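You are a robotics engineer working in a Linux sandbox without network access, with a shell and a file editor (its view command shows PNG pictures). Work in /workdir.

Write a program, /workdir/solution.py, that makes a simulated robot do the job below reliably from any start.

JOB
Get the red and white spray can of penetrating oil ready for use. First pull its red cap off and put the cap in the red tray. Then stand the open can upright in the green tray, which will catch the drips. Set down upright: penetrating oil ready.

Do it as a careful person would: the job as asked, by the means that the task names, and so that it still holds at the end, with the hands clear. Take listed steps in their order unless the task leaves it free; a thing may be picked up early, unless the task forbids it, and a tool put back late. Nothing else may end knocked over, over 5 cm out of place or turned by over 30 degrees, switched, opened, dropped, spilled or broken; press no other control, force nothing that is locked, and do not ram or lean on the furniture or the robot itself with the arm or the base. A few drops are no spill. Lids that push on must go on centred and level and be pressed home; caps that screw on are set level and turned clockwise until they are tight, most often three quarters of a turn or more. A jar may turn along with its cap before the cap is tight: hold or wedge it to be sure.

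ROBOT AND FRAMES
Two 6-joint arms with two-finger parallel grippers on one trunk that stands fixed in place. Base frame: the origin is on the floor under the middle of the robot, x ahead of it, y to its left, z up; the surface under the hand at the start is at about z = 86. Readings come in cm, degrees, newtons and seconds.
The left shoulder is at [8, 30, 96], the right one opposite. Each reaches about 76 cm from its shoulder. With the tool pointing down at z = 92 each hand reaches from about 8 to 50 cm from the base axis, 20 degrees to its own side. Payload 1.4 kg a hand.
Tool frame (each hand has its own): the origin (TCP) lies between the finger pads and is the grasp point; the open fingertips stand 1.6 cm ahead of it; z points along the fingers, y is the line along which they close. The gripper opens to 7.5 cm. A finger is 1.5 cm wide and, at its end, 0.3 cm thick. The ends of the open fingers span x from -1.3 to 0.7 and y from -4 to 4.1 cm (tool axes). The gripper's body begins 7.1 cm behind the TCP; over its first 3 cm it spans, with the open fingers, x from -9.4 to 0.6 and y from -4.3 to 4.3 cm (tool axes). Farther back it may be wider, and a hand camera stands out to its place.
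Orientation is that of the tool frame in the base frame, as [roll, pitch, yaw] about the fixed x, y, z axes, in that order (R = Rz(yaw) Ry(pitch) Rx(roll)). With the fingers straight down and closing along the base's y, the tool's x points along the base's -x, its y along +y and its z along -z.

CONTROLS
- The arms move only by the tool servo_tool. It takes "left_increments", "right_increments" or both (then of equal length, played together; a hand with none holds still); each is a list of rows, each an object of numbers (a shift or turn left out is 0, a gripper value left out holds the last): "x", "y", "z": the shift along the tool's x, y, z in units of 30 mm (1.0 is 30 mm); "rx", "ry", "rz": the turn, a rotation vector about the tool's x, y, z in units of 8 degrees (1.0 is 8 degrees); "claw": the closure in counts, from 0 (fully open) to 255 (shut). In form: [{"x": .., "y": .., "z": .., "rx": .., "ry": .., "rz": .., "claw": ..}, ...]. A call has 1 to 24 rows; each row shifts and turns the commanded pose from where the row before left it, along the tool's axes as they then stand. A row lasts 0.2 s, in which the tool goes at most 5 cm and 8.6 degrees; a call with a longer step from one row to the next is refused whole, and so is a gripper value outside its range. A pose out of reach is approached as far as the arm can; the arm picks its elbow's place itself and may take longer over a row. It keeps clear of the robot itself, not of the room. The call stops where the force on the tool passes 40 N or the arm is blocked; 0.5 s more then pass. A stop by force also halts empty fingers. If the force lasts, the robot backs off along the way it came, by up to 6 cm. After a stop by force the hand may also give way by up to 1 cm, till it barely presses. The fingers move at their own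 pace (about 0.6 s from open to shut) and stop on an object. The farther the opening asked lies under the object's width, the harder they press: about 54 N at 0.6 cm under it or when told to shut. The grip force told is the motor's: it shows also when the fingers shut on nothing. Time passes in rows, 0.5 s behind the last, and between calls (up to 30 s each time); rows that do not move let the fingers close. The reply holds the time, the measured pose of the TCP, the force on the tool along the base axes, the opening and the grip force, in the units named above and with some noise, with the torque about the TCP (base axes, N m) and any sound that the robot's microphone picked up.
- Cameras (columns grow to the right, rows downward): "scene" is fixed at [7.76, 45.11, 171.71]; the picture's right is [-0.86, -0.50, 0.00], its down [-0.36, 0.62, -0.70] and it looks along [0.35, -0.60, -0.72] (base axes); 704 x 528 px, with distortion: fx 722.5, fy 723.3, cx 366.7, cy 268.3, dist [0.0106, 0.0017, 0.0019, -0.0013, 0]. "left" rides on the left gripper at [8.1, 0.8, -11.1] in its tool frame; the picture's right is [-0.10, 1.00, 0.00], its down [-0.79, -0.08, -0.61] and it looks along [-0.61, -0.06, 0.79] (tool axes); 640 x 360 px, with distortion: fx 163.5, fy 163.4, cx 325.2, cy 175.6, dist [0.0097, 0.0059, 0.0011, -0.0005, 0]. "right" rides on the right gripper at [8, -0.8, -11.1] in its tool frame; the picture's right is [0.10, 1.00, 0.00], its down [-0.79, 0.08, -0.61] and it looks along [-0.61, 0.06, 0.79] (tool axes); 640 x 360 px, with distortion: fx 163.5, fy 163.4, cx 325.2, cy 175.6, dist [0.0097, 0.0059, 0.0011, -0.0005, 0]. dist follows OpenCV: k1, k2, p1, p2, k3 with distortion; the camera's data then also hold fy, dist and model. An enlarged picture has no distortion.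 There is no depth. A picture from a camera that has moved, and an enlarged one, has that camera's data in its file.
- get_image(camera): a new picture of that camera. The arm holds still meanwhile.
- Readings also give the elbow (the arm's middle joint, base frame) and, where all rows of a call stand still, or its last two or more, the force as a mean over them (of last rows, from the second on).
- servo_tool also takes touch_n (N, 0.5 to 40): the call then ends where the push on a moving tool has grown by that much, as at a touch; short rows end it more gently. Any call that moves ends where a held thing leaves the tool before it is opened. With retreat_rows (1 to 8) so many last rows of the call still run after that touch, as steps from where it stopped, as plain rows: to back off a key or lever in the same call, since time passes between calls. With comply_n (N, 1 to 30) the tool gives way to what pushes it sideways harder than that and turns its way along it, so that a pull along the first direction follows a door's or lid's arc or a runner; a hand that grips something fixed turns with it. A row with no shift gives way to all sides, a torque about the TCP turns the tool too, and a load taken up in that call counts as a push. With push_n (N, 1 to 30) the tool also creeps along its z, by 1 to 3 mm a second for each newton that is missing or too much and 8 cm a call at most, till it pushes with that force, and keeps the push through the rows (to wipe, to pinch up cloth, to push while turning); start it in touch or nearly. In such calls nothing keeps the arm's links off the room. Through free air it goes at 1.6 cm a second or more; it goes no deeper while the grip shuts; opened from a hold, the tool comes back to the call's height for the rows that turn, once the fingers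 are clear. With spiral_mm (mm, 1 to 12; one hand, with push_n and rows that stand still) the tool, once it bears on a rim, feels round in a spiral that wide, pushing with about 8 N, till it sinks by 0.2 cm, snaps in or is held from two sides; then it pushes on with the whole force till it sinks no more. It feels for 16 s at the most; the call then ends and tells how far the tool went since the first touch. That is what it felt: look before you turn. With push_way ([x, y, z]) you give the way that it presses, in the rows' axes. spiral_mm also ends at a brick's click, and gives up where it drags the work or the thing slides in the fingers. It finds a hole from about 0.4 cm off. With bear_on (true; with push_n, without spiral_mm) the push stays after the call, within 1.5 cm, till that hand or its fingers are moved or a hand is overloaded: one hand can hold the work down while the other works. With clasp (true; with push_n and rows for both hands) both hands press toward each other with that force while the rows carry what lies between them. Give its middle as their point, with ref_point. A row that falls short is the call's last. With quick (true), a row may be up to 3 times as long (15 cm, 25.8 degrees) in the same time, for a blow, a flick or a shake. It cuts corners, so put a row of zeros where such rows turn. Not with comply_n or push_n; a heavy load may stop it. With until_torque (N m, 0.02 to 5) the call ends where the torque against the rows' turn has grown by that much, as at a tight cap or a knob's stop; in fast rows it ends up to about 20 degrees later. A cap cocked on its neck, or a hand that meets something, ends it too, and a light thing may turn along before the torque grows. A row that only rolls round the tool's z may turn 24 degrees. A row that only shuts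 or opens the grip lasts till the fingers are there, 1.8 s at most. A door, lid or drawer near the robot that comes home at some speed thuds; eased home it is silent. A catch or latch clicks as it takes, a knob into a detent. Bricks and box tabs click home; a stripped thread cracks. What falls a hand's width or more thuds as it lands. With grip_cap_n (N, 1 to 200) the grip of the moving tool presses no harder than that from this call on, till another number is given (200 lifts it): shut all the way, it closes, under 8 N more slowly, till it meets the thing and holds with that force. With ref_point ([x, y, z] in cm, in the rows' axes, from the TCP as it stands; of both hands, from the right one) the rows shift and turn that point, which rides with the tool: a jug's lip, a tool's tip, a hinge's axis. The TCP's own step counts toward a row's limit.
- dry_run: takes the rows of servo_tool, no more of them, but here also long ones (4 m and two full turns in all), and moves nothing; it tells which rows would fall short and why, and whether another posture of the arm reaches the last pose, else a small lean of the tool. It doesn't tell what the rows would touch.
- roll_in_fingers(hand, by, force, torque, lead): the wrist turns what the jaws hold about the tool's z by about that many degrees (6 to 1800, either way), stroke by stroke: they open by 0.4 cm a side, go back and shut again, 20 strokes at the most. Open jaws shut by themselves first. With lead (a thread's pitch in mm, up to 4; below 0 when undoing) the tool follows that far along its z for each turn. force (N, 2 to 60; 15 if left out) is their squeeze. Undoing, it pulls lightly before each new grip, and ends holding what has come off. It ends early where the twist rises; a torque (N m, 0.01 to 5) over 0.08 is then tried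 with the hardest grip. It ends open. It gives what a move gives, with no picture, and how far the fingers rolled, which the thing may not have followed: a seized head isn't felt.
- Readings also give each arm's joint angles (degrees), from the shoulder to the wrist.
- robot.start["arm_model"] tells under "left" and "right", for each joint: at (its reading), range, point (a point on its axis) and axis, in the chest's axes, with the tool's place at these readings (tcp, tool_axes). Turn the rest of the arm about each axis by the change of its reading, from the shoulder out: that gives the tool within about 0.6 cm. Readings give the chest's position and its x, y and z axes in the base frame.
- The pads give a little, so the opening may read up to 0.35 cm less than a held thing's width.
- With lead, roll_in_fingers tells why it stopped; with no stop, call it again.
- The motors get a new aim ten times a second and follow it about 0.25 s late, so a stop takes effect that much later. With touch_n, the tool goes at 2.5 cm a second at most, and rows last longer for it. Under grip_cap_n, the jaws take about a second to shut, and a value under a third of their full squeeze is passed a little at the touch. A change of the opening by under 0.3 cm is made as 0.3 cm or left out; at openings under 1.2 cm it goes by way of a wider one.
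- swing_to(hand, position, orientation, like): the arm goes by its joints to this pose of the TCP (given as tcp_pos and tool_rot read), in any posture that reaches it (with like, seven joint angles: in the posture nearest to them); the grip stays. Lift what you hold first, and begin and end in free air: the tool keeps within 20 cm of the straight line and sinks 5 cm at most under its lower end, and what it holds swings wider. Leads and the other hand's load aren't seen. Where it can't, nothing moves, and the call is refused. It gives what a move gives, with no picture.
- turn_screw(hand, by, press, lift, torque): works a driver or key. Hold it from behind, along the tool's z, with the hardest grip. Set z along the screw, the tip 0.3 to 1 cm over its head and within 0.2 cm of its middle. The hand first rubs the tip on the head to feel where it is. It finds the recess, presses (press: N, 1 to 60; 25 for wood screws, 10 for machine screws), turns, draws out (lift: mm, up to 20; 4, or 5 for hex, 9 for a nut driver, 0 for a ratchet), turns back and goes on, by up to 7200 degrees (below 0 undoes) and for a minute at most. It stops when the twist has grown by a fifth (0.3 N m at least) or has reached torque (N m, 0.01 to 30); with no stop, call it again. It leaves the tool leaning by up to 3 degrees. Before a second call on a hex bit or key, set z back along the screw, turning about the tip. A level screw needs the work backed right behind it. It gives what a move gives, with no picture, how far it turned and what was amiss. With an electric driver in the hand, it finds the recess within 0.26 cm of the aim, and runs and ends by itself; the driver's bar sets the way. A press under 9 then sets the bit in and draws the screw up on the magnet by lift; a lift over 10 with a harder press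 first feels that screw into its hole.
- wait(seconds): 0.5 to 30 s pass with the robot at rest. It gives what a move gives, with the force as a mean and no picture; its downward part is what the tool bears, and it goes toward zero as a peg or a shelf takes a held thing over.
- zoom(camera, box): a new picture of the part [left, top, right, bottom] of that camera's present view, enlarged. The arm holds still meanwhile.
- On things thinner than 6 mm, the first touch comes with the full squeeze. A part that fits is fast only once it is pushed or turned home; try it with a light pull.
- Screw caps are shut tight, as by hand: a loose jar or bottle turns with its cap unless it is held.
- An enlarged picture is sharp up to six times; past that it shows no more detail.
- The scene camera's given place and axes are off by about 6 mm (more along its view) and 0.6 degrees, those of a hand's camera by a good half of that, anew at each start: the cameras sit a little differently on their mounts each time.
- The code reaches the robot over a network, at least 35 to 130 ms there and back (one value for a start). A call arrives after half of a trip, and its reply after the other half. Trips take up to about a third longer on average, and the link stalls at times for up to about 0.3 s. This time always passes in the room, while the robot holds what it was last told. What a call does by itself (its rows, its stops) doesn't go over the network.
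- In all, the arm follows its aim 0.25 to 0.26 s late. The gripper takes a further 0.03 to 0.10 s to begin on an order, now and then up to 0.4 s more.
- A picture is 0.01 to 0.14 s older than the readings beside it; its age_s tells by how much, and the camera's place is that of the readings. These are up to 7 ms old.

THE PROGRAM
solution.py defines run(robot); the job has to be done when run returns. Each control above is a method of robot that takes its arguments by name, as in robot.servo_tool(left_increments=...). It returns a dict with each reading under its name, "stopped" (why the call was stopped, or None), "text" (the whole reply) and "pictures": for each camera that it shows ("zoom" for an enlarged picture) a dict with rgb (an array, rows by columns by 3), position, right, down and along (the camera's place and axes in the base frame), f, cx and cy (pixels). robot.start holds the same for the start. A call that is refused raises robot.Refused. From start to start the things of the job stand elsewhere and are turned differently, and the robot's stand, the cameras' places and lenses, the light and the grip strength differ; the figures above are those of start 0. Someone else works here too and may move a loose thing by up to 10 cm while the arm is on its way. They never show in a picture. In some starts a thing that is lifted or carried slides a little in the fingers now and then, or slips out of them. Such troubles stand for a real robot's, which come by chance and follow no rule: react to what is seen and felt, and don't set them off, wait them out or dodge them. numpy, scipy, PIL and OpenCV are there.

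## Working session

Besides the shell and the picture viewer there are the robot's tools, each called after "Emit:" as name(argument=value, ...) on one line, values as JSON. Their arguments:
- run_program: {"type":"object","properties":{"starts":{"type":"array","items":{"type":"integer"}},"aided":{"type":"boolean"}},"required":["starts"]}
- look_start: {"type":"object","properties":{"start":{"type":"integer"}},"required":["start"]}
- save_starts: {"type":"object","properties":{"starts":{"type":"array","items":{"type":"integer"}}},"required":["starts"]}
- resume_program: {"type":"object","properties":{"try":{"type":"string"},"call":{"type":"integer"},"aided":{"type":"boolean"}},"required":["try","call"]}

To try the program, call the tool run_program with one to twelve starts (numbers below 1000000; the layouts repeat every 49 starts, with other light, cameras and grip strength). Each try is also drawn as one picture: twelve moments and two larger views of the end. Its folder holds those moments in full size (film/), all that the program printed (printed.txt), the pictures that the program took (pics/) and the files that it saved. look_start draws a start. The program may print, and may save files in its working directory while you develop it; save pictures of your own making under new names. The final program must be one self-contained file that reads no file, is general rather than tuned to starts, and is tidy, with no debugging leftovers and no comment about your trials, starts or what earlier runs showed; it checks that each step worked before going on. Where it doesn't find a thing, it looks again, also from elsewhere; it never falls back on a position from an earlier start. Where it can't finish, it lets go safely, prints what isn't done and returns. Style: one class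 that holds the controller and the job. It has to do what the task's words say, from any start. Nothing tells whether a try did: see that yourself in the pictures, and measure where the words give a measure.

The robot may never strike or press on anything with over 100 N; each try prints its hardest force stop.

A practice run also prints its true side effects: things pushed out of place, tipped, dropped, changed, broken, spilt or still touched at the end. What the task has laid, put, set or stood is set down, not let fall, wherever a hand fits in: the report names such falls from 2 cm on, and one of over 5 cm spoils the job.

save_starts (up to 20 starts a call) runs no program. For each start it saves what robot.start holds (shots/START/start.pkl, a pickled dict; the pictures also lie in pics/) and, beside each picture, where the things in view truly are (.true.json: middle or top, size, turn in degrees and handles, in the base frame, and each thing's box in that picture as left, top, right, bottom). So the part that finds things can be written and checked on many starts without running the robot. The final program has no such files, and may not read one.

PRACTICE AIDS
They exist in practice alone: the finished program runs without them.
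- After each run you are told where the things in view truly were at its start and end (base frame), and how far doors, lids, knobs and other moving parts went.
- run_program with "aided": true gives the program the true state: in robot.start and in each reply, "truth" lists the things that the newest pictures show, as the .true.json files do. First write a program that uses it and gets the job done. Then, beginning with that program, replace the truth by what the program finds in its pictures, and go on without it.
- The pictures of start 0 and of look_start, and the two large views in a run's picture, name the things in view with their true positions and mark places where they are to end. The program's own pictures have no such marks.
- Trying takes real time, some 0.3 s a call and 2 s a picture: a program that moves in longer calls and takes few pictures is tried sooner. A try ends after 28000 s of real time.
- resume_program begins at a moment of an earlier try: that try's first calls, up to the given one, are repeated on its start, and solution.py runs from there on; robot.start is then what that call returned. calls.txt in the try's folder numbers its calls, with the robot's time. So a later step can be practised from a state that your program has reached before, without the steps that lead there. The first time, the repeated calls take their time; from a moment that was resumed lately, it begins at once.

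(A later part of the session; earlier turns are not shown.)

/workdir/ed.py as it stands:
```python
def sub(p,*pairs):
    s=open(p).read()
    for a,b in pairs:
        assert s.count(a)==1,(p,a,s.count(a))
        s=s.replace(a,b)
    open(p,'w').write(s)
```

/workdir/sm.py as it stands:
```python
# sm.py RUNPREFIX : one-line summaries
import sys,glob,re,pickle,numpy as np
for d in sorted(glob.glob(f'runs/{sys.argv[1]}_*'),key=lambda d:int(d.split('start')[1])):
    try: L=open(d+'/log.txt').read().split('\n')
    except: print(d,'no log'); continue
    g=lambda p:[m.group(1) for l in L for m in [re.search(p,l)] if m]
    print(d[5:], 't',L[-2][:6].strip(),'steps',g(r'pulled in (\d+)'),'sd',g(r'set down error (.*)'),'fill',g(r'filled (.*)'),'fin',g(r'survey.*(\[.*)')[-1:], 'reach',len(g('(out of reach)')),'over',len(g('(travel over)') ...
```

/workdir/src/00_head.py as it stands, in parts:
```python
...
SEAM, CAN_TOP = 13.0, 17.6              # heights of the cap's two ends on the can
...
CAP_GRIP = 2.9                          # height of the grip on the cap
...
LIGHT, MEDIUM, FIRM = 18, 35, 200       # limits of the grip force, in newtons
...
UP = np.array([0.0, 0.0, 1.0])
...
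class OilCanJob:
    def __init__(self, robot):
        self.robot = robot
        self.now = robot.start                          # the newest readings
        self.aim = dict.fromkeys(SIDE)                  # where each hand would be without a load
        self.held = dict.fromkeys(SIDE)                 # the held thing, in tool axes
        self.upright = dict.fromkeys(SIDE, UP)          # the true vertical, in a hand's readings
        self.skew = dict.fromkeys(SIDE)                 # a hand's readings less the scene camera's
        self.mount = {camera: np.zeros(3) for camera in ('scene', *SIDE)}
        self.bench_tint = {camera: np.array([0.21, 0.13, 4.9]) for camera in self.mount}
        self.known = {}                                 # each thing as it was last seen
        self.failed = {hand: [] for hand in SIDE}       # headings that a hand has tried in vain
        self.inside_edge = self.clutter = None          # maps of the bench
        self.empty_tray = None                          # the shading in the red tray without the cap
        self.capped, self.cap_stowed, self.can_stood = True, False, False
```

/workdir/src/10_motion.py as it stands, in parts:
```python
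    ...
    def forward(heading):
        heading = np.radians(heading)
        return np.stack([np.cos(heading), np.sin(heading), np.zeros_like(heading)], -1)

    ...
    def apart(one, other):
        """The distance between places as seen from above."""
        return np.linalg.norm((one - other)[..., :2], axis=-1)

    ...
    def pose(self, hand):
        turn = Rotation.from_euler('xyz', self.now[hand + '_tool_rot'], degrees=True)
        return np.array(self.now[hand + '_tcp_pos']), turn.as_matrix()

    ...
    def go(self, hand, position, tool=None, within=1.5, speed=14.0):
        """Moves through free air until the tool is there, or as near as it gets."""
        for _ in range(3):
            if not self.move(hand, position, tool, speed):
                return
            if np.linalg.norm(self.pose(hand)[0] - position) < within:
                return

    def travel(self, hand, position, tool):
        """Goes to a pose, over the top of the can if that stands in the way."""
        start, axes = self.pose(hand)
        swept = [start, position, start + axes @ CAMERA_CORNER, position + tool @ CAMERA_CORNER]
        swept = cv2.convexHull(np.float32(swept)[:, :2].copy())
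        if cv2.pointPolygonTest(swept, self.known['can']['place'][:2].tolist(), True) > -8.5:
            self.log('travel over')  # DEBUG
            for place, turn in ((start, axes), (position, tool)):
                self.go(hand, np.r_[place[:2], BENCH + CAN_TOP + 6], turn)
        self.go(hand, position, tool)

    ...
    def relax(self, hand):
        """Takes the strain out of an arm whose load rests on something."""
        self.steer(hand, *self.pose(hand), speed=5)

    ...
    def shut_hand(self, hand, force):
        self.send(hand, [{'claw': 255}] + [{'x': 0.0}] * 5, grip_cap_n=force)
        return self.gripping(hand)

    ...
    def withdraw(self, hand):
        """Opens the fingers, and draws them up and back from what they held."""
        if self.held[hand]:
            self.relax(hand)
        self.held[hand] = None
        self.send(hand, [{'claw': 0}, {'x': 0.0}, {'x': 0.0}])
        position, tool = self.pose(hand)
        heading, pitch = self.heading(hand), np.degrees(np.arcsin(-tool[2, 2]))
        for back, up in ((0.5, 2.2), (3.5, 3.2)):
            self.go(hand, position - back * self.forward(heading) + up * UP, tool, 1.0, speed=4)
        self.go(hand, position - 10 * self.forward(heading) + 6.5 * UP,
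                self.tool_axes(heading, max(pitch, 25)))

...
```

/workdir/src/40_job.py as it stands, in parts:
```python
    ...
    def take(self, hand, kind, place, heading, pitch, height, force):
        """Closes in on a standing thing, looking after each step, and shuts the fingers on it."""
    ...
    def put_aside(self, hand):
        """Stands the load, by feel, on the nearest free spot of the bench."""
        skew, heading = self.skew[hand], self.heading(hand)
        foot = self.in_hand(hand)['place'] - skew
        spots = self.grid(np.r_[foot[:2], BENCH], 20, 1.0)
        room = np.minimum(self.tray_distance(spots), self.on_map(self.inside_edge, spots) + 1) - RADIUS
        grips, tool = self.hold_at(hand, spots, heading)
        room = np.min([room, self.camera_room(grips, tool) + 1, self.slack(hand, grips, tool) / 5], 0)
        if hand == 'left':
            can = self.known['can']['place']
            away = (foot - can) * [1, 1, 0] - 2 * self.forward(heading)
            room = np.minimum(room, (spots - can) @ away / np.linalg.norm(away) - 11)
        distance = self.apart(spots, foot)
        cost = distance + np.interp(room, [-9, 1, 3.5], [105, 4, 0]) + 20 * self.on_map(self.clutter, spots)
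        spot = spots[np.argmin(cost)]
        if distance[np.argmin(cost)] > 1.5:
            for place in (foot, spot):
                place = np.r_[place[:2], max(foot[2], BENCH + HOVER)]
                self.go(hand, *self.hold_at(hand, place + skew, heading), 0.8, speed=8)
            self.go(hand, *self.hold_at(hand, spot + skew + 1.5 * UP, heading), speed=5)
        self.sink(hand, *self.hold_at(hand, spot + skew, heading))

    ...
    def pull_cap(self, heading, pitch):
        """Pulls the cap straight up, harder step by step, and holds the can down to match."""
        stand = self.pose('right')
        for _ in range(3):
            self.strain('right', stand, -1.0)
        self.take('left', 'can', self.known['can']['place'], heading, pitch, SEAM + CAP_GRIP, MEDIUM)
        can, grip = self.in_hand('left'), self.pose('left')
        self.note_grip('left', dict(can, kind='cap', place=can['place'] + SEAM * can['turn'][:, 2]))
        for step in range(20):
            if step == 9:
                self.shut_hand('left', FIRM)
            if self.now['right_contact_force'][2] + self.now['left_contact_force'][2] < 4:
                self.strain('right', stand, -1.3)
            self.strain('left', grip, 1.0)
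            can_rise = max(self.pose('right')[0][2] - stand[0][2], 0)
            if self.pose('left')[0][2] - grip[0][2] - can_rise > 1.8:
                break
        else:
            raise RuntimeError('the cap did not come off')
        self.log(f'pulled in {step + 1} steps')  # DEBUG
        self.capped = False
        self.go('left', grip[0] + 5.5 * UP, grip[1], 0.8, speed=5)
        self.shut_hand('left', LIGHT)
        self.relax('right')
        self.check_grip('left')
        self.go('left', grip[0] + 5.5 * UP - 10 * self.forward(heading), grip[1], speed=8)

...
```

Emit:
run_program(starts=[0,1,4,6,7,8,10,18,28,29,30,31], aided=true)

```text
start 0: the program ran to its end; ended at 142 s after 114 calls; force stops 0; side effects: none; picture: runs/021_start0/film.png
truly, at the start (base frame, cm): penetrating oil can middle [48.4, -11.3, 94.1], turned 100.0 degrees; reject tray top [46.0, 9.6, 86.4], turned 173.0 degrees; good tray top [49.9, -26.7, 86.4], turned 72.0 degrees; green pass tray middle [49.9, -26.7, 87.5], turned 72.0 degrees; red reject tray middle [46.0, 9.6, 87.5], turned 173.0 degrees; lid middle [48.4, -11.3, 101.3], turned 100.0 degrees; pliers middle [70.3, -38.2, 86.8], turned -80.0 degrees; hex key middle [71.0, -15.0, 86.2], turned -82.0 degrees; yellow clip tray middle [75.0, 42.0, 87.5], turned -90.0 degrees; insulating tape middle [72.0, -51.0, 86.9], turned -90.0 degrees; spanner middle [77.0, -19.0, 86.4], turned -94.0 degrees; scorched ring middle [71.0, 6.0, 86.3], turned -90.0 degrees; socket screw middle [68.5, -2.1, 86.5], turned -102.0 degrees; steel setting disc middle [80.0, -40.0, 86.5], turned -90.0 degrees; socket screw middle [73.7, -4.6, 86.5], turned -66.0 degrees; scorched ring middle [76.0, 4.8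, 86.3], turned -90.0 degrees
truly, at the end (base frame, cm): penetrating oil can middle [50.8, -26.9, 94.5], turned 90.0 degrees; reject tray top [46.3, 9.1, 86.4], turned 173.0 degrees; good tray top [50.2, -26.6, 86.4], turned 72.0 degrees; green pass tray middle [50.2, -26.6, 87.5], turned 72.0 degrees; lid middle [47.0, 9.3, 88.7], turned 139.0 degrees; red reject tray middle [46.3, 9.1, 87.5], turned 173.0 degrees
Penetrating oil ready.

start 1: the program ran to its end; ended at 150 s after 124 calls; force stops 0; side effects: none; picture: runs/021_start1/film.png
truly, at the start (base frame, cm): penetrating oil can middle [52.0, 0.2, 94.1], turned 165.0 degrees; reject tray top [54.0, 33.4, 86.4], turned -128.0 degrees; good tray top [39.3, -12.1, 86.4], turned 176.0 degrees; red reject tray middle [54.0, 33.4, 87.5], turned -128.0 degrees; green pass tray middle [39.3, -12.1, 87.5], turned 176.0 degrees; pliers middle [60.3, -28.2, 86.8], turned -80.0 degrees; insulating tape middle [62.0, -41.0, 86.9], turned -90.0 degrees; scorched ring middle [61.0, 16.0, 86.3], turned -90.0 degrees; socket screw middle [58.5, 7.9, 86.5], turned -102.0 degrees; spring clip middle [61.5, 49.6, 86.6], turned -85.0 degrees; steel setting disc middle [70.0, -30.0, 86.5], turned -90.0 degrees; scorched ring middle [66.0, 14.8, 86.3], turned -90.0 degrees; spring clip middle [63.2, 49.8, 86.6], turned 88.0 degrees; hex key middle [61.0, -5.0, 86.2], turned -82.0 degrees; spring clip middle [65.0, 50.0, 86.6], turned -92.0 degrees; spring clip middle [61.4, 54.5, 86.6], turned 91.0 degrees
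truly, at the end (base frame, cm): penetrating oil can middle [40.5, -12.6, 94.5], turned -133.0 degrees; reject tray top [54.4, 33.1, 86.4], turned -128.0 degrees; good tray top [39.5, -11.7, 86.4], turned 176.0 degrees; green pass tray middle [39.5, -11.7, 87.5], turned 176.0 degrees; lid middle [54.9, 33.1, 88.7], turned -66.0 degrees; red reject tray middle [54.4, 33.1, 87.5], turned -128.0 degrees; pliers middle [60.3, -28.2, 86.8], turned -80.0 degrees; insulating tape middle [62.0, -41.0, 86.9], turned -90.0 degrees; scorched ring middle [61.0, 16.0, 86.3], turned -90.0 degrees; spring clip middle [61.5, 49.6, 86.6], turned -85.0 degrees; socket screw middle [58.5, 7.9, 86.5], turned -102.0 degrees; spring clip middle [63.2, 49.8, 86.6], turned 88.0 degrees
truly, parts that move: parts scale tare button slides from 0 (shut) to 2 (open) mm: -0 at the start, -0 to -0 on the way, -0 at the end; gauge plunger slides from 0 (shut) to 40 (open) mm: -0 at the start, -0 to -0 on the way, -0 at the end
Penetrating oil ready.

start 4: the program ran to its end; ended at 139 s after 111 calls; force stops 0; side effects: none; picture: runs/021_start4/film.png
truly, at the start (base frame, cm): penetrating oil can middle [43.1, 2.8, 94.1], turned 140.0 degrees; reject tray top [53.7, 26.6, 86.4], turned 162.0 degrees; good tray top [45.9, -21.7, 86.4], turned 171.0 degrees; red reject tray middle [53.7, 26.6, 87.5], turned 162.0 degrees; green pass tray middle [45.9, -21.7, 87.5], turned 171.0 degrees; scorched ring middle [61.0, 16.0, 86.3], turned -90.0 degrees; socket screw middle [58.5, 7.9, 86.5], turned -102.0 degrees; pliers middle [60.3, -28.2, 86.8], turned -80.0 degrees; spring clip middle [61.5, 49.6, 86.6], turned -85.0 degrees; lid middle [43.1, 2.8, 101.3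], turned 140.0 degrees; scorched ring middle [66.0, 14.8, 86.3], turned -90.0 degrees; spring clip middle [63.2, 49.8, 86.6], turned 88.0 degrees; spring clip middle [65.0, 50.0, 86.6], turned -92.0 degrees; spring clip middle [61.4, 54.5, 86.6], turned 91.0 degrees; yellow clip tray middle [65.0, 52.0, 87.5], turned -90.0 degrees; socket screw middle [67.2, 9.8, 86.5], turned -21.0 degrees
truly, at the end (base frame, cm): penetrating oil can middle [46.8, -21.6, 94.5], turned 120.0 degrees; reject tray top [54.0, 26.3, 86.4], turned 162.0 degrees; good tray top [46.1, -21.6, 86.4], turned 171.0 degrees; green pass tray middle [46.1, -21.6, 87.5], turned 171.0 degrees; lid middle [54.5, 26.2, 88.7], turned -166.0 degrees; red reject tray middle [54.0, 26.3, 87.5], turned 162.0 degrees; pliers middle [60.3, -28.2, 86.8], turned -80.0 degrees; insulating tape middle [62.0, -41.0, 86.9], turned -90.0 degrees; scorched ring middle [61.0, 16.0, 86.3], turned -90.0 degrees; spring clip middle [61.5, 49.6, 86.6], turned -85.0 degrees; socket screw middle [58.5, 7.9, 86.5], turned -102.0 degrees
truly, parts that move: parts scale tare button slides from 0 (shut) to 2 (open) mm: -0 at the start, -0 to -0 on the way, -0 at the end; throttle knob turns from -90 (shut) to 90 (open) degrees: 90 at the start, 90 to 90 on the way, 90 at the end; hand valve lever turns from -20 (shut) to 20 (open) degrees: -20 at the start, -20 to -20 on the way, -20 at the end; gauge plunger slides from 0 (shut) to 40 (open) mm: -0 at the start, -0 to -0 on the way, -0 at the end
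Penetrating oil ready.

start 6: the program ran to its end; ended at 139 s after 113 calls; force stops 0; side effects: none; picture: runs/021_start6/film.png
truly, at the start (base frame, cm): penetrating oil can middle [56.4, 10.3, 94.1], turned 90.0 degrees; reject tray top [43.4, 26.7, 86.4], turned 28.0 degrees; good tray top [50.0, -5.0, 86.4], turned 21.0 degrees; red reject tray middle [43.4, 26.7, 87.5], turned 28.0 degrees; pliers middle [65.3, -28.2, 86.8], turned -80.0 degrees; green pass tray middle [50.0, -5.0, 87.5], turned 21.0 degrees; lid middle [56.4, 10.3, 101.3], turned 90.0 degrees; insulating tape middle [67.0, -41.0, 86.9], turned -90.0 degrees; scorched ring middle [66.0, 16.0, 86.3], turned -90.0 degrees; socket screw middle [63.5, 7.9, 86.5], turned -102.0 degrees; scorched ring middle [71.0, 14.8, 86.3], turned -90.0 degrees; hex key middle [66.0, -5.0, 86.2], turned -82.0 degrees; steel setting disc middle [75.0, -30.0, 86.5], turned -90.0 degrees; spring clip middle [66.4, 54.5, 86.6], turned 91.0 degrees; yellow clip tray middle [70.0, 52.0, 87.5], turned -90.0 degrees; spring clip middle [68.2, 54.5, 86.6], turned -89.0 degrees
truly, at the end (base frame, cm): penetrating oil can middle [50.5, -4.9, 94.5], turned 139.0 degrees; reject tray top [43.7, 26.3, 86.4], turned 28.0 degrees; good tray top [50.1, -4.7, 86.4], turned 20.0 degrees; lid middle [43.8, 25.8, 88.7], turned -175.0 degrees; red reject tray middle [43.7, 26.3, 87.5], turned 28.0 degrees; green pass tray middle [50.1, -4.7, 87.5], turned 20.0 degrees; pliers middle [65.3, -28.2, 86.8], turned -80.0 degrees
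truly, parts that move: parts scale tare button slides from 0 (shut) to 2 (open) mm: -0 at the start, -0 to -0 on the way, -0 at the end; hand valve lever turns from -20 (shut) to 20 (open) degrees: -20 at the start, -20 to -20 on the way, -20 at the end
Penetrating oil ready.

start 7: the program ran to its end; ended at 151 s after 126 calls; force stops 0; side effects: none; picture: runs/021_start7/film.png
truly, at the start (base frame, cm): penetrating oil can middle [59.7, -12.2, 94.1], turned -57.0 degrees; reject tray top [50.7, 12.8, 86.4], turned -106.0 degrees; good tray top [51.3, -28.1, 86.4], turned 135.0 degrees; green pass tray middle [51.3, -28.1, 87.5], turned 135.0 degrees; red reject tray middle [50.7, 12.8, 87.5], turned -106.0 degrees; lid middle [59.7, -12.2, 101.3], turned -57.0 degrees; pliers middle [70.3, -38.2, 86.8], turned -80.0 degrees; hex key middle [71.0, -15.0, 86.2], turned -82.0 degrees; yellow clip tray middle [75.0, 42.0, 87.5], turned -90.0 degrees; insulating tape middle [72.0, -51.0, 86.9], turned -90.0 degrees; spanner middle [77.0, -19.0, 86.4], turned -94.0 degrees; scorched ring middle [71.0, 6.0, 86.3], turned -90.0 degrees; socket screw middle [68.5, -2.1, 86.5], turned -102.0 degrees; steel setting disc middle [80.0, -40.0, 86.5], turned -90.0 degrees; socket screw middle [73.7, -4.6, 86.5], turned -66.0 degrees; scorched ring middle [76.0, 4.8, 86.3], turned -90.0 degrees
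truly, at the end (base frame, cm): penetrating oil can middle [52.2, -28.0, 94.5], turned -37.0 degrees; reject tray top [51.1, 12.1, 86.4], turned -105.0 degrees; good tray top [51.7, -28.1, 86.4], turned 136.0 degrees; green pass tray middle [51.7, -28.1, 87.5], turned 136.0 degrees; lid middle [51.5, 11.5, 88.7], turned 23.0 degrees; red reject tray middle [51.1, 12.1, 87.5], turned -105.0 degrees
Penetrating oil ready.

start 8: the program ran to its end; ended at 139 s after 115 calls; force stops 0; side effects: none; picture: runs/021_start8/film.png
truly, at the start (base frame, cm): penetrating oil can middle [43.3, -3.0, 94.1], turned -33.0 degrees; reject tray top [44.7, 10.2, 86.4], turned 81.0 degrees; good tray top [44.6, -21.5, 86.4], turned -30.0 degrees; green pass tray middle [44.6, -21.5, 87.5], turned -30.0 degrees; red reject tray middle [44.7, 10.2, 87.5], turned 81.0 degrees; spring clip middle [66.5, 39.6, 86.6], turned -85.0 degrees; spring clip middle [68.2, 39.8, 86.6], turned 88.0 degrees; spring clip middle [66.4, 44.5, 86.6], turned 91.0 degrees; spring clip middle [70.0, 40.0, 86.6], turned -92.0 degrees; spring clip middle [68.2, 44.5, 86.6], turned -89.0 degrees; yellow clip tray middle [70.0, 42.0, 87.5], turned -90.0 degrees; lid middle [43.3, -3.0, 101.3], turned -33.0 degrees; spring clip middle [71.8, 39.8, 86.6], turned -87.0 degrees; spring clip middle [70.0, 44.7, 86.6], turned -85.0 degrees; pliers middle [65.3, -38.2, 86.8], turned -80.0 degrees; scorched ring middle [66.0, 6.0, 86.3], turned -90.0 degrees
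truly, at the end (base frame, cm): penetrating oil can middle [45.4, -21.5, 94.5], turned -42.0 degrees; reject tray top [45.1, 9.6, 86.4], turned 81.0 degrees; good tray top [45.0, -21.4, 86.4], turned -30.0 degrees; green pass tray middle [45.0, -21.4, 87.5], turned -30.0 degrees; lid middle [45.4, 9.1, 88.7], turned -3.0 degrees; red reject tray middle [45.1, 9.6, 87.5], turned 81.0 degrees; pliers middle [65.3, -38.2, 86.8], turned -80.0 degrees; spring clip middle [66.5, 39.6, 86.6], turned -85.0 degrees
Penetrating oil ready.

start 10: the program ran to its end; ended at 141 s after 113 calls; force stops 0; side effects: none; picture: runs/021_start10/film.png
truly, at the start (base frame, cm): penetrating oil can middle [45.2, 0.3, 94.1], turned 146.0 degrees; reject tray top [45.2, 20.1, 86.4], turned -154.0 degrees; good tray top [55.7, -23.3, 86.4], turned -114.0 degrees; red reject tray middle [45.2, 20.1, 87.5], turned -154.0 degrees; green pass tray middle [55.7, -23.3, 87.5], turned -114.0 degrees; pliers middle [70.3, -33.2, 86.8], turned -80.0 degrees; lid middle [45.2, 0.3, 101.3], turned 146.0 degrees; hex key middle [71.0, -10.0, 86.2], turned -82.0 degrees; insulating tape middle [72.0, -46.0, 86.9], turned -90.0 degrees; scorched ring middle [71.0, 11.0, 86.3], turned -90.0 degrees; yellow clip tray middle [75.0, 47.0, 87.5], turned -90.0 degrees; socket screw middle [68.5, 2.9, 86.5], turned -102.0 degrees; spanner middle [77.0, -14.0, 86.4], turned -94.0 degrees; steel setting disc middle [80.0, -35.0, 86.5], turned -90.0 degrees; scorched ring middle [76.0, 9.8, 86.3], turned -90.0 degrees; spring clip middle [78.6, 49.7, 86.6], turned -88.0 degrees
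truly, at the end (base frame, cm): penetrating oil can middle [56.3, -23.4, 94.5], turned 115.0 degrees; reject tray top [45.4, 19.8, 86.4], turned -154.0 degrees; good tray top [56.0, -23.2, 86.4], turned -115.0 degrees; lid middle [45.7, 19.7, 88.7], turned 178.0 degrees; red reject tray middle [45.4, 19.8, 87.5], turned -154.0 degrees; green pass tray middle [56.0, -23.2, 87.5], turned -115.0 degrees
truly, parts that move: throttle knob turns from -90 (shut) to 90 (open) degrees: 90 at the start, 90 to 90 on the way, 90 at the end; gauge plunger slides from 0 (shut) to 40 (open) mm: -0 at the start, -0 to -0 on the way, -0 at the end
Penetrating oil ready.

start 18: the program ran to its end; ended at 190 s after 153 calls; force stops 0; side effects: none; picture: runs/021_start18/film.png
truly, at the start (base frame, cm): penetrating oil can middle [57.5, -5.0, 94.1], turned 9.0 degrees; reject tray top [59.5, 18.7, 86.4], turned 149.0 degrees; good tray top [47.0, -24.8, 86.4], turned 66.0 degrees; green pass tray middle [47.0, -24.8, 87.5], turned 66.0 degrees; red reject tray middle [59.5, 18.7, 87.5], turned 149.0 degrees; spring clip middle [73.2, 44.8, 86.6], turned 88.0 degrees; scorched ring middle [71.0, 11.0, 86.3], turned -90.0 degrees; spring clip middle [71.4, 49.5, 86.6], turned 91.0 degrees; spring clip middle [75.0, 45.0, 86.6], turned -92.0 degrees; spring clip middle [73.2, 49.5, 86.6], turned -89.0 degrees; pliers middle [70.3, -33.2, 86.8], turned -80.0 degrees; yellow clip tray middle [75.0, 47.0, 87.5], turned -90.0 degrees; lid middle [57.5, -5.0, 101.3], turned 9.0 degrees; socket screw middle [68.5, 2.9, 86.5], turned -102.0 degrees; spring clip middle [76.8, 44.8, 86.6], turned -87.0 degrees; spring clip middle [75.0, 49.7, 86.6],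 turned -85.0 degrees
truly, at the end (base frame, cm): penetrating oil can middle [47.8, -24.3, 94.5], turned 27.0 degrees; reject tray top [59.9, 18.4, 86.4], turned 149.0 degrees; good tray top [47.3, -24.7, 86.4], turned 66.0 degrees; green pass tray middle [47.3, -24.7, 87.5], turned 66.0 degrees; lid middle [60.2, 18.1, 88.7], turned 111.0 degrees; red reject tray middle [59.9, 18.4, 87.5], turned 149.0 degrees
Setback: the load has slid in the right hand.
Penetrating oil ready.

start 28: the program ran to its end; ended at 154 s after 120 calls; force stops 0; side effects: none; picture: runs/021_start28/film.png
truly, at the start (base frame, cm): penetrating oil can middle [58.7, 1.1, 94.1], turned 154.0 degrees; reject tray top [46.1, 21.9, 86.4], turned -57.0 degrees; good tray top [49.5, -22.0, 86.4], turned 45.0 degrees; green pass tray middle [49.5, -22.0, 87.5], turned 45.0 degrees; red reject tray middle [46.1, 21.9, 87.5], turned -57.0 degrees; pliers middle [70.3, -38.2, 86.8], turned -80.0 degrees; hex key middle [71.0, -15.0, 86.2], turned -82.0 degrees; lid middle [58.7, 1.1, 101.3], turned 154.0 degrees; spanner middle [77.0, -19.0, 86.4], turned -94.0 degrees; insulating tape middle [72.0, -51.0, 86.9], turned -90.0 degrees; socket screw middle [68.5, -2.1, 86.5], turned -102.0 degrees; steel setting disc middle [80.0, -40.0, 86.5], turned -90.0 degrees; socket screw middle [73.7, -4.6, 86.5], turned -66.0 degrees
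truly, at the end (base frame, cm): penetrating oil can middle [51.0, -21.1, 94.5], turned 158.0 degrees; reject tray top [46.3, 21.6, 86.4], turned -57.0 degrees; good tray top [50.0, -21.8, 86.4], turned 45.0 degrees; lid middle [46.3, 20.9, 88.7], turned -142.0 degrees; red reject tray middle [46.3, 21.6, 87.5], turned -57.0 degrees; green pass tray middle [50.0, -21.8, 87.5], turned 45.0 degrees
Penetrating oil ready.

start 29: the program ran to its end; ended at 150 s after 121 calls; force stops 0; side effects: none; picture: runs/021_start29/film.png
truly, at the start (base frame, cm): penetrating oil can middle [53.5, 12.5, 94.1], turned -179.0 degrees; reject tray top [40.9, 24.2, 86.4], turned 20.0 degrees; good tray top [53.4, 1.3, 86.4], turned -100.0 degrees; red reject tray middle [40.9, 24.2, 87.5], turned 20.0 degrees; pliers middle [65.3, -28.2, 86.8], turned -80.0 degrees; lid middle [53.5, 12.5, 101.3], turned -179.0 degrees; insulating tape middle [67.0, -41.0, 86.9], turned -90.0 degrees; scorched ring middle [66.0, 16.0, 86.3], turned -90.0 degrees; green pass tray middle [53.4, 1.3, 87.5], turned -100.0 degrees; socket screw middle [63.5, 7.9, 86.5], turned -102.0 degrees; hex key middle [66.0, -5.0, 86.2], turned -82.0 degrees; scorched ring middle [71.0, 14.8, 86.3], turned -90.0 degrees; steel setting disc middle [75.0, -30.0, 86.5], turned -90.0 degrees; spring clip middle [70.0, 50.0, 86.6], turned -92.0 degrees; yellow clip tray middle [70.0, 52.0, 87.5], turned -90.0 degrees; spring clip middle [68.2, 54.5, 86.6], turned -89.0 degrees
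truly, at the end (base frame, cm): penetrating oil can middle [52.8, 1.1, 94.5], turned -112.0 degrees; reject tray top [41.6, 23.6, 86.4], turned 20.0 degrees; lid middle [41.9, 23.6, 88.7], turned -74.0 degrees; red reject tray middle [41.6, 23.6, 87.5], turned 20.0 degrees; pliers middle [65.3, -28.2, 86.8], turned -80.0 degrees; green pass tray middle [53.6, 1.5, 87.5], turned -100.0 degrees
truly, parts that move: parts scale tare button slides from 0 (shut) to 2 (open) mm: -0 at the start, -0 to -0 on the way, -0 at the end
Penetrating oil ready.

start 30: the program ran to its end; ended at 166 s after 135 calls; force stops 0; side effects: none; picture: runs/021_start30/film.png
truly, at the start (base frame, cm): penetrating oil can middle [53.0, -8.5, 94.1], turned -132.0 degrees; reject tray top [54.7, 15.8, 86.4], turned -128.0 degrees; good tray top [50.2, -24.6, 86.4], turned -109.0 degrees; green pass tray middle [50.2, -24.6, 87.5], turned -109.0 degrees; red reject tray middle [54.7, 15.8, 87.5], turned -128.0 degrees; lid middle [53.0, -8.5, 101.3], turned -132.0 degrees; pliers middle [75.3, -33.2, 86.8], turned -80.0 degrees; hex key middle [76.0, -10.0, 86.2], turned -82.0 degrees; insulating tape middle [77.0, -46.0, 86.9], turned -90.0 degrees; scorched ring middle [76.0, 11.0, 86.3], turned -90.0 degrees; socket screw middle [73.5, 2.9, 86.5], turned -102.0 degrees; yellow clip tray middle [80.0, 47.0, 87.5], turned -90.0 degrees; spanner middle [82.0, -14.0, 86.4], turned -94.0 degrees
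truly, at the end (base frame, cm): penetrating oil can middle [50.9, -23.7, 94.5], turned -116.0 degrees; reject tray top [55.2, 15.2, 86.4], turned -127.0 degrees; good tray top [50.8, -24.2, 86.4], turned -108.0 degrees; green pass tray middle [50.8, -24.2, 87.5], turned -108.0 degrees; red reject tray middle [55.2, 15.2, 87.5], turned -127.0 degrees; lid middle [57.0, 15.4, 88.7], turned -56.0 degrees
Penetrating oil ready.

start 31: the program ran to its end; ended at 152 s after 122 calls; force stops 0; side effects: none; picture: runs/021_start31/film.png
truly, at the start (base frame, cm): penetrating oil can middle [52.9, 10.2, 94.1], turned -156.0 degrees; reject tray top [55.7, 25.6, 86.4], turned -129.0 degrees; good tray top [48.3, -16.1, 86.4], turned -156.0 degrees; green pass tray middle [48.3, -16.1, 87.5], turned -156.0 degrees; red reject tray middle [55.7, 25.6, 87.5], turned -129.0 degrees; pliers middle [65.3, -28.2, 86.8], turned -80.0 degrees; lid middle [52.9, 10.2, 101.3], turned -156.0 degrees; insulating tape middle [67.0, -41.0, 86.9], turned -90.0 degrees; scorched ring middle [66.0, 16.0, 86.3], turned -90.0 degrees; socket screw middle [63.5, 7.9, 86.5], turned -102.0 degrees; spring clip middle [66.5, 49.6, 86.6], turned -85.0 degrees; spring clip middle [68.2, 49.8, 86.6], turned 88.0 degrees; hex key middle [66.0, -5.0, 86.2], turned -82.0 degrees; scorched ring middle [71.0, 14.8, 86.3], turned -90.0 degrees; steel setting disc middle [75.0, -30.0, 86.5], turned -90.0 degrees; spring clip middle [66.4, 54.5, 86.6], turned 91.0 degrees
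truly, at the end (base frame, cm): penetrating oil can middle [49.0, -15.9, 94.5], turned -161.0 degrees; reject tray top [55.9, 25.5, 86.4], turned -129.0 degrees; good tray top [48.6, -15.9, 86.4], turned -156.0 degrees; green pass tray middle [48.6, -15.9, 87.5], turned -156.0 degrees; lid middle [56.5, 25.3, 88.7], turned -97.0 degrees; red reject tray middle [55.9, 25.5, 87.5], turned -129.0 degrees; pliers middle [65.3, -28.2, 86.8], turned -80.0 degrees
truly, parts that move: parts scale tare button slides from 0 (shut) to 2 (open) mm: -0 at the start, -0 to -0 on the way, -0 at the end; throttle knob turns from -90 (shut) to 90 (open) degrees: 90 at the start, 90 to 90 on the way, 90 at the end
Penetrating oil ready.
```

```bash
cd /workdir && python sm.py 021 | cut -c1-330; grep -n "left red\|put left\|grip left\|SETBACK\|set down" runs/021_start30/log.txt | cut -c1-170
```

```text
021_start0 t 141.6 steps ['2'] sd ['[ 0.34  0.38 -0.09]', '[ 0.64 -0.5  -0.07]', '[ 0.77  0.02 -0.08]'] fill ['0.29', '0.29'] fin ['[ 0.67 -0.38 -0.  ]'] reach 0 over 0 
021_start1 t 149.9 steps ['3'] sd ['[0.25 0.21 0.67]', '[ 0.67 -0.24  0.09]', '[0.83 0.24 0.08]'] fill ['0.33', '0.30'] fin ['[ 0.63 -0.29 -0.  ]'] reach 0 over 0 
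021_start4 t 138.5 steps ['3'] sd ['[-0.04  0.36 -0.07]', '[ 0.75 -0.3   0.31]', '[ 0.78  0.15 -0.23]'] fill ['0.50', '0.50'] fin ['[ 0.64 -0.43  0.  ]'] reach 0 over 0 
021_start6 t 138.6 steps ['3'] sd ['[0.39 0.26 0.11]', '[ 0.9  -0.42  0.12]', '[ 0.46  0.3  -0.16]'] fill ['0.51', '0.54'] fin ['[ 0.26  0.16 -0.  ]'] reach 0 over 0 
021_start7 t 151.2 steps ['7'] sd ['[ 0.16  0.24 -0.49]', '[ 0.69 -0.64  0.06]', '[ 0.77 -0.04 -0.23]'] fill ['0.35', '0.35'] fin ['[ 0.11 -0.09 -0.  ]'] reach 0 over 0 
021_start8 t 138.4 steps ['4'] sd ['[0.29 0.63 0.01]', '[ 0.49 -0.62  0.02]', '[ 0.89  0.33 -0.42]'] fill ['0.25', '0.38'] fin ['[ 0.69 -0.22 -0.  ]'] reach 1 over 0 
021_start10 t 140.9 steps ['3'] sd ['[ 0.15  0.41 -0.05]', '[ 0.39 -0.31  0.05]', '[ 0.58  0.06 -0.17]'] fill ['0.43', '0.43'] fin ['[ 0.03 -0.14 -0.  ]'] reach 0 over 1 
021_start18 t 189.7 steps ['3'] sd ['[0.2  0.25 0.42]', '[ 0.83 -0.4   0.55]', '[ 0.76  0.08 -0.11]'] fill ['0.43', '0.47'] fin ['[ 0.41  1.88 -0.  ]'] reach 0 over 0 ['the load has slid in the right hand']
021_start28 t 153.6 steps ['3'] sd ['[ 0.27  0.15 -0.37]', '[ 0.51 -0.4   0.48]', '[ 0.78  0.14 -0.25]'] fill ['0.34', '0.34'] fin ['[ 0.9   0.46 -0.  ]'] reach 0 over 0 
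021_start29 t 149.7 steps ['4'] sd ['[ 0.36  0.3  -0.7 ]', '[ 0.96 -0.59 -0.14]', '[ 0.43  0.33 -0.59]'] fill ['0.51', '0.52'] fin ['[-0.9  -0.39 -0.  ]'] reach 0 over 0 
021_start30 t 165.4 steps ['8'] sd ['[ 0.23  0.04 -0.16]', '[ 1.18 -0.28  0.03]', '[ 0.72  0.01 -0.34]'] fill ['0.26', '0.26'] fin ['[-0.86  0.13  0.  ]'] reach 3 over 1 
021_start31 t 152.1 steps ['4'] sd ['[0.09 0.45 0.03]', '[ 0.71 -0.28  0.08]', '[ 0.57  0.37 -0.28]'] fill ['0.48', '0.48'] fin ['[0.61 0.22 0.  ]'] reach 0 over 0 
64:  59.0 set down error [ 0.23  0.04 -0.16]
107:  95.9 grip left: red 0.98 moved [ 0.06 -0.   -0.05]
112:  98.2 put left 0.38 at -75.0
121: 106.0 grip left: red 1.00 moved [ 0.06  0.01 -0.01]
122: 106.0   #26 left red [55.41 15.21 86.5 ] up [-4.5 -0.5] seen 0.69 score 0.73 err [ 0.71 -0.59  0.5 ]
125: 108.4 grip left: red 1.00 moved [ 0.03 -0.01 -0.02]
126: 108.4   #27 left red [55.52 15.12 86.62] up [-4.9 -0.2] seen 0.70 score None err [ 0.82 -0.68  0.62]
134: 118.3 set down error [ 1.18 -0.28  0.03]
179: 154.9 set down error [ 0.72  0.01 -0.34]
```

```bash
cd /workdir && sed -n 64,142p runs/021_start30/log.txt | cut -c1-210
```

```text
  59.0 set down error [ 0.23  0.04 -0.16]
  59.0   #16 right open can [50.7   3.71 87.13] up [ 0.6 -3.1] seen 0.59 score None err [-0.6   0.91  1.03] tilt 3
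  59.0 grip right: red 1.00 moved [ 0.2  -0.11 -0.04]
  59.0   #17 scene red [55.25 16.58 86.  ] up [-0. -0.] seen 0.46 score 1.0 err [ 0.55  0.78 -0.  ]
  59.0   #17 scene green [ 50.52 -23.1   86.  ] up [0. 0.] seen 0.30 score 0.3 err [0.32 1.5  0.  ]
  59.0   #17 scene can [51.47  3.44 85.84] up [0. 0.] seen 0.36 score 0.93 err [ 0.17  0.64 -0.26] tilt 3
  60.7 c50 r [50.83  2.56 95.38] h96 p6 r1 e[0.01 0.06 0.91] L[-0.08 -0.03 -0.97] F[-6. -4.  4.] gap 6.55 g58  
  61.9 c51 r [50.99  2.63 95.37] h96 p5 r1 e[0.17 0.13 0.99] L[-0.25 -0.16 -1.96] F[-2. -2.  7.] gap 6.55 g58  
  63.1 c52 r [51.06  2.53 95.31] h96 p5 r1 e[0.24 0.03 0.94] L[-0.49 -0.19 -2.9 ] F[-3. -0. 11.] gap 6.55 g58  
  67.2 c53 l [ 49.55  16.83 107.39] h-83 p27 r0 e[-0.28 -0.01  0.15] F[-6. -2. -3.] gap 7.5 g0  
  67.2   #18 left can [52.67  2.46 86.8 ] up [-2.2 -1.1] seen 0.76 score 1.0 err [ 1.17 -0.34  0.6 ] tilt 4
  69.7 c55 l [ 51.09   9.28 104.88] h-83 p27 r1 e[ 0.05 -0.25 -0.71] F[5. 1. 2.] gap 7.5 g0  
  69.7   #19 left can [52.58  2.11 87.1 ] up [-2.1 -0.4] seen 0.65 score None err [ 1.08 -0.69  0.9 ] tilt 4
  69.7 stage 7 error [-0.17 -0.07  0.92]
  71.2 c57 l [ 51.53   6.38 103.8 ] h-83 p27 r2 e[ 0.11 -0.09  0.3 ] F[4. 0. 2.] gap 7.5 g0  
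  71.2   #20 left can [52.51  1.98 87.14] up [-2.1 -0.2] seen 0.60 score None err [ 1.01 -0.82  0.94] tilt 4
  71.2 stage 4 error [-0.04 -0.17 -0.27]
  72.5 c59 l [ 51.51   4.66 103.3 ] h-83 p27 r2 e[-0.09  0.05  0.28] F[3. 1. 1.] gap 7.5 g0  
  72.5   #21 left can [52.46  1.92 87.16] up [-1.9 -0.1] seen 0.56 score None err [ 0.96 -0.88  0.96] tilt 4
  72.5 stage 2.2 error [ 0.11  0.06 -0.26]
  73.8 c61 l [ 51.6    3.45 103.41] h-83 p27 r2 e[-0.15  0.18  0.36] F[-4.  1. -0.] gap 7.5 g0  
  73.8   #22 left can [52.46  1.88 87.13] up [-2.  -0.2] seen 0.67 score None err [ 0.96 -0.92  0.93] tilt 4
  73.8 stage 0.9 error [ 0.25  0.09 -0.4 ]
  75.2 c63 l [ 51.71   2.33 103.04] h-83 p27 r2 e[-0.13  0.    0.02] F[-3.  1. -0.] gap 7.5 g0  
  75.2   #23 left can [52.44  1.91 87.13] up [-2.1 -0.1] seen 0.64 score None err [ 0.94 -0.89  0.93] tilt 4
  75.2 stage 0 error [-0.03  0.11 -0.02]
  77.5 c65 l [ 51.81   2.32 103.04] h-83 p27 r2 F[-2.  1.  2.] gap 6.47 g31  
  78.7 c66 l [ 51.83   2.32 103.07] h-83 p27 r2 e[ 0.02  0.   -0.97] L[-0.12  0.01  0.97] F[-8.  2. -5.] gap 6.47 g31  
  79.9 c67 l [ 51.91   2.38 103.15] h-83 p28 r2 e[ 0.1   0.06 -0.92] L[-0.22 -0.05  1.89] F[-5.  2. -5.] gap 6.45 g31  
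  81.1 c68 l [ 51.94   2.46 103.29] h-82 p29 r2 e[ 0.13  0.14 -0.86] L[-0.35 -0.19  2.75] F[ 2.  0. -4.] gap 6.45 g30  
  82.2 c69 l [ 51.97   2.47 103.33] h-82 p29 r2 e[ 0.16  0.15 -0.96] L[-0.51 -0.34  3.71] F[ 0. -0. -5.] gap 6.45 g30  
  83.6 c70 r [50.9   2.56 95.3 ] h97 p5 r1 e[0.08 0.06 1.2 ] L[-0.42 -0.24 -4.19] F[-3. -1. 13.] gap 6.55 g58  
  84.8 c71 l [ 51.96   2.5  103.36] h-82 p28 r2 e[ 0.15  0.18 -0.96] L[-0.65 -0.52  4.68] F[ 0. -1. -6.] gap 6.45 g31  
  86.0 c72 l [ 51.93   2.47 103.45] h-82 p28 r1 e[ 0.12  0.15 -0.91] L[-0.77 -0.67  5.59] F[ 2. -1. -7.] gap 6.45 g31  
  87.4 c73 r [50.86  2.54 95.21] h97 p5 r1 e[0.04 0.04 1.19] L[-0.44 -0.27 -5.4 ] F[-0. -1. 16.] gap 6.55 g58  
  88.6 c74 l [ 51.91   2.46 103.5 ] h-82 p28 r1 e[ 0.1   0.14 -0.95] L[-0.86 -0.8   6.54] F[ -2.  -0. -11.] gap 6.45 g31  
  89.8 c75 l [ 51.52   1.46 109.76] h-84 p20 r4 e[-0.29 -0.86  5.26] L[-0.57  0.06  1.28] F[ 1.  0. -0.] gap 6.45 g31  ['heard: pop']
  89.8 pulled in 8 steps
  90.9 c76 l [ 51.46   2.42 110.03] h-83 p25 r3 e[-0.35  0.1   1.49] L[-0.22 -0.04 -0.21] F[-5.  2. -1.] gap 6.45 g31  
  92.1 c77 l [ 51.9    2.36 108.13] h-83 p27 r1 e[ 0.09  0.04 -0.41] L[-0.31 -0.08  0.2 ] F[-7.  2. -3.] gap 6.45 g30  
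  93.9 c78 l [ 51.87   2.37 108.1 ] h-83 p28 r1 L[-0.28 -0.09  0.23] F[-6.  2. -3.] gap 6.47 g19  
  95.9 c79 r [50.91  2.52 95.46] h96 p5 r1 L[-0.1   0.01 -0.25] F[-6. -2.  1.] gap 6.55 g58  
  95.9   #24 left cap [ 52.     1.88 105.13] up [-2.1  0.7] seen 0.94 score None err [ 0.1  -0.82  0.93] tilt 3
  95.9 grip left: red 0.98 moved [ 0.06 -0.   -0.05]
  98.2 c81 l [ 50.86  11.78 107.52] h-82 p28 r1 e[ 0.27 -0.47 -1.02] L[-0.55  0.39  1.25] F[ 7. -0.  3.] gap 6.47 g18  
  98.2   #25 scene red [55.25 16.57 86.  ] up [-0. -0.] seen 0.47 score 1.0 err [ 0.55  0.77 -0.  ]
  98.2   #25 scene green [ 50.86 -23.58  86.  ] up [ 0. -0.] seen 0.34 score 0.24 err [0.66 1.02 0.  ]
  98.2   #25 scene open can [51.55  3.47 85.84] up [ 0. -0.] seen 0.38 score 0.39 err [ 0.15  0.57 -0.36] tilt 4
  98.2 put left 0.38 at -75.0
  98.2 travel over
  99.8 c83 l [ 50.55  11.92 110.76] h-82 p28 r3 e[-0.31  0.14  1.16] L[-0.24  0.25  0.09] F[-6. -1. -4.] gap 6.47 g18  
 101.2 c84 l [ 54.98  20.69 109.88] h-76 p29 r6 e[ 1.18 -0.9   0.28] L[-1.42  1.15 -0.19] F[-5. -3. -4.] gap 6.47 g18  ['left hand out of reach, approached as far as the arm can: row 4 (row 4: joint 4 at its en
 102.2 c85 l [ 54.23  20.89 108.13] h-75 p31 r2 e[ 0.43 -0.7  -1.47] L[-2.34  0.39  1.45] F[ 0. -2. -3.] gap 6.47 g18  ['left hand out of reach, approached as far as the arm can: row 2 (row 2: joint 4 at its en
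 103.0 c86 l [ 54.33  21.06 108.65] h-75 p31 r3 e[ 0.53 -0.53 -0.95] L[-2.29  0.47  2.54] F[ 2. -2. -2.] gap 6.47 g19  ['left hand out of reach, approached as far as the arm can: row 1 (row 1: joint 4 at its en
 104.8 c87 l [52.21 21.75 94.79] h-75 p33 r-3 e[-1.59  0.16  0.07] L[-0.27 -0.39  1.  ] F[ 0. -1. -0.] gap 6.47 g18  
 106.0 c88 l [53.77 21.75 94.91] h-75 p32 r2 e[-0.03  0.16  0.19] L[-0.24 -0.55  0.81] F[ 1.  1. -1.] gap 6.47 g18  
 106.0   #26 left cap [53.96 21.53 91.95] up [-1.7 -5.2] seen 0.84 score None err [ 0.26 -0.17  0.55] tilt 5
 106.0 grip left: red 1.00 moved [ 0.06  0.01 -0.01]
 106.0   #26 left red [55.41 15.21 86.5 ] up [-4.5 -0.5] seen 0.69 score 0.73 err [ 0.71 -0.59  0.5 ]
 108.4 c90 l [55.37 15.63 94.36] h-75 p31 r4 e[ 0.24  0.25 -0.05] L[-0.48 -0.8   0.86] F[-1.  0. -1.] gap 6.47 g18  
 108.4   #27 left cap [55.66 15.42 91.41] up [-3.8 -4.6] seen 0.90 score None err [ 0.26 -0.38  0.81] tilt 4
 108.4 grip left: red 1.00 moved [ 0.03 -0.01 -0.02]
 108.4   #27 left red [55.52 15.12 86.62] up [-4.9 -0.2] seen 0.70 score None err [ 0.82 -0.68  0.62]
 109.9 c92 l [55.24 15.16 93.29] h-76 p31 r5 e[ 0.   -0.13  0.13] L[-0.48 -0.66  0.73] F[4. 0. 1.] gap 6.47 g18  
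 111.3 c93 l [55.24 15.24 92.47] h-75 p31 r5 e[ 0.   -0.05  0.38] L[-0.49 -0.61  0.35] F[-4.  0. -0.] gap 6.47 g18  
 112.7 c94 l [55.39 15.33 91.41] h-75 p32 r4 e[0.15 0.04 0.14] L[-0.64 -0.65  0.21] F[-0. -0.  2.] gap 6.47 g19  
 114.1 c95 l [55.28 15.38 90.38] h-75 p31 r5 e[0.04 0.09 0.17] L[-0.68 -0.73  0.04] F[-0.  0.  2.] gap 6.47 g18  
 115.5 c96 l [55.55 15.02 90.18] h-76 p30 r6 e[ 0.31 -0.27  1.  ] L[-0.99 -0.46 -0.96] F[-4. -1.  3.] gap 6.47 g19  
 116.9 c97 l [55.65 14.91 90.03] h-76 p30 r6 e[ 0.41 -0.38  1.05] L[-1.41 -0.08 -2.01] F[-4.  1.  5.] gap 6.47 g18  
 118.3 c98 l [56.26 15.09 90.23] h-75 p29 r7 L[-0.61 -0.18 -0.2 ] F[ 1. -1.  2.] gap 6.47 g18  
 118.3 set down error [ 1.18 -0.28  0.03]
 119.5 c99 l [56.88 15.43 90.33] h-74 p28 r8 L[-0.62 -0.34 -0.1 ] F[-0. -1.  2.] gap 6.47 g18  
 120.8 c100 l [56.85 15.45 90.28] h-74 p28 r8 F[-3.  0.  2.] gap 7.47 g0  
 122.2 c101 l [56.47 16.04 90.54] h-74 p29 r6 e[-0.24  0.11 -1.94] F[ 0. -0. -2.] gap 7.47 g0  
 123.6 c102 l [56.8  16.04 92.63] h-74 p28 r8 e[0.09 0.11 0.15] F[ 1. -1. -2.] gap 7.47 g0  
 125.2 c103 l [55.96 18.74 93.65] h-74 p28 r8 e[ 0.08 -0.07  0.17] F[ 2. -1. -2.] gap 7.47 g0  
 126.6 c104 l [53.95 25.32 97.92] h-74 p28 r2 e[-0.13  0.26  1.14] F[-5. -2. -1.] gap 7.47 g0  
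 130.6 c105 l [ 26.13  32.09 103.7 ] h-0 p45 r-0 e[ 0.13  0.09 -0.3 ] F[ 0.  1. -1.] gap 7.47 g0  
 130.6   #28 scene red [55.77 15.96 86.  ] up [-0. -0.] seen 0.47 score 0.96 err [ 0.57  0.76 -0.  ]
```

```bash
cd /workdir && for f in runs/0*/log.txt; do p=$(grep -n "pulled in" $f | head -1); if [ -n "$p" ]; then n=${p%%:*}; echo -n "$(dirname $f | cut -c6-) $(echo $p | grep -o 'in [0-9]*') $(sed -n "$((n-2))p;$((n-1))p;$((n+1))p" $f | grep ' l \[' | grep -o 'gap [0-9.]* g[0-9]*' | tail -1 | tr '\n' ' ') $(sed -n "$((n-4)),$((n-2))p" $f | grep ' l \[' | grep -o 'L\[[^]]*\]' | tail -1 | awk '{print $NF}'); "; fi; done; echo; grep -h " l \[" runs/00*/log.txt runs/010*/log.txt runs/014*/log.txt 2>/dev/null| grep -o 'gap [0-9.]* g[0-9]*' | awk '$2<7{print $2,$3}' | sort | uniq -c | sort -k2,2n | awk 'NR%12==1' | tr '\n' ';'
```

```text
015_start22 in 8 gap 6.5 g33  6.68]; 016_start22 in 8 gap 6.5 g32  6.75]; 017_start11 in 3 gap 6.45 g31  1.03]; 017_start12 in 4 gap 6.48 g34  2.83]; 017_start14 in 7 gap 5.69 g31  5.75]; 017_start2 in 7 gap 6.51 g34  5.62]; 017_start3 in 2 gap 6.49 g34  0.06]; 017_start33 in 3 gap 6.47 g33  0.84]; 017_start5 in 3 gap 6.43 g33  1.66]; 017_start9 in 6 gap 5.85 g31  ]; 018_start14 in 7 gap 6.51 g32  5.56]; 019_start13 in 7 gap 6.42 g30  5.58]; 019_start15 in 3 gap 6.52 g31  1.88]; 019_start16 in 3 gap 6.47 g32  0.97]; 019_start17 in 3 gap 6.5 g33  0.86]; 019_start19 in 3 gap 6.47 g30  0.81]; 019_start20 in 4 gap 6.44 g30  1.34]; 019_start21 in 3 gap 6.51 g33  1.27]; 019_start23 in 4 gap 6.42 g32  2.87]; 019_start24 in 3 gap 6.5 g30  1.34]; 019_start25 in 2 gap 6.5 g34  0.03]; 019_start26 in 4 gap 6.43 g32  1.64]; 019_start27 in 3 gap 6.47 g33  0.38]; 020_start17 in 7 gap 6.5 g34  5.56]; 021_start0 in 2 gap 6.49 g31  -0.08]; 021_start1 in 3 gap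 6.42 g31  ]; 021_start10 in 3 gap 6.45 g32  1.07]; 021_start18 in 3 gap 6.43 g30  0.62]; 021_start28 in 3 gap 6.51 g31  0.87]; 021_start29 in 4 gap 6.42 g34  2.71]; 021_start30 in 8 gap 6.45 g31  6.54]; 021_start31 in 4 gap 6.44 g34  2.85]; 021_start4 in 3 gap 6.42 g32  1.86]; 021_start6 in 3 gap 6.5 g31  0.34]; 021_start7 in 7 gap 6.43 g33  5.65]; 021_start8 in 4 gap 6.43 g34  1.19]; 
      5 5.78 g27;      1 6.49 g29;      3 6.62 g31;
```

```bash
cd /workdir && python - <<'E'
from ed import sub
sub('src/10_motion.py',
("""        if cv2.pointPolygonTest(swept, self.known['can']['place'][:2].tolist(), True) > -8.5:
""","""        can = self.known['can']['place']
        berth = np.clip(min(self.apart(start, can), self.apart(position, can)) - 0.5, 7.3, 8.5)
        if cv2.pointPolygonTest(swept, can[:2].tolist(), True) > -berth:
"""),
("""        if self.held[hand]:
            self.relax(hand)
""","""        if self.held[hand] and np.linalg.norm(self.aim[hand][0] - self.pose(hand)[0]) > 1.0:
            self.relax(hand)
"""))
sub('src/40_job.py',
("""            if step == 9:
                self.shut_hand('left', FIRM)
""",""),
("        for step in range(20):\n","        for step in range(20):\n" ),
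("""        self.take('left', 'can', self.known['can']['place'], heading, pitch, SEAM + CAP_GRIP, MEDIUM)
""","""        self.take('left', 'can', self.known['can']['place'], heading, pitch, SEAM + CAP_GRIP, self.squeeze)
        self.squeeze += 8                               # should the fingers slip off
"""),
("""        self.go('left', grip[0] + 5.5 * UP - 10 * self.forward(heading), grip[1], speed=8)""",
 """        self.go('left', grip[0] + 5.5 * UP - 11 * self.forward(heading), grip[1], speed=8)"""))
sub('src/00_head.py',
("        self.capped, self.cap_stowed","        self.squeeze = MEDIUM                           # the grip on the cap for the next pull\n        self.capped, self.cap_stowed"))
E
./build.sh
```

```text
1114 solution.py
```

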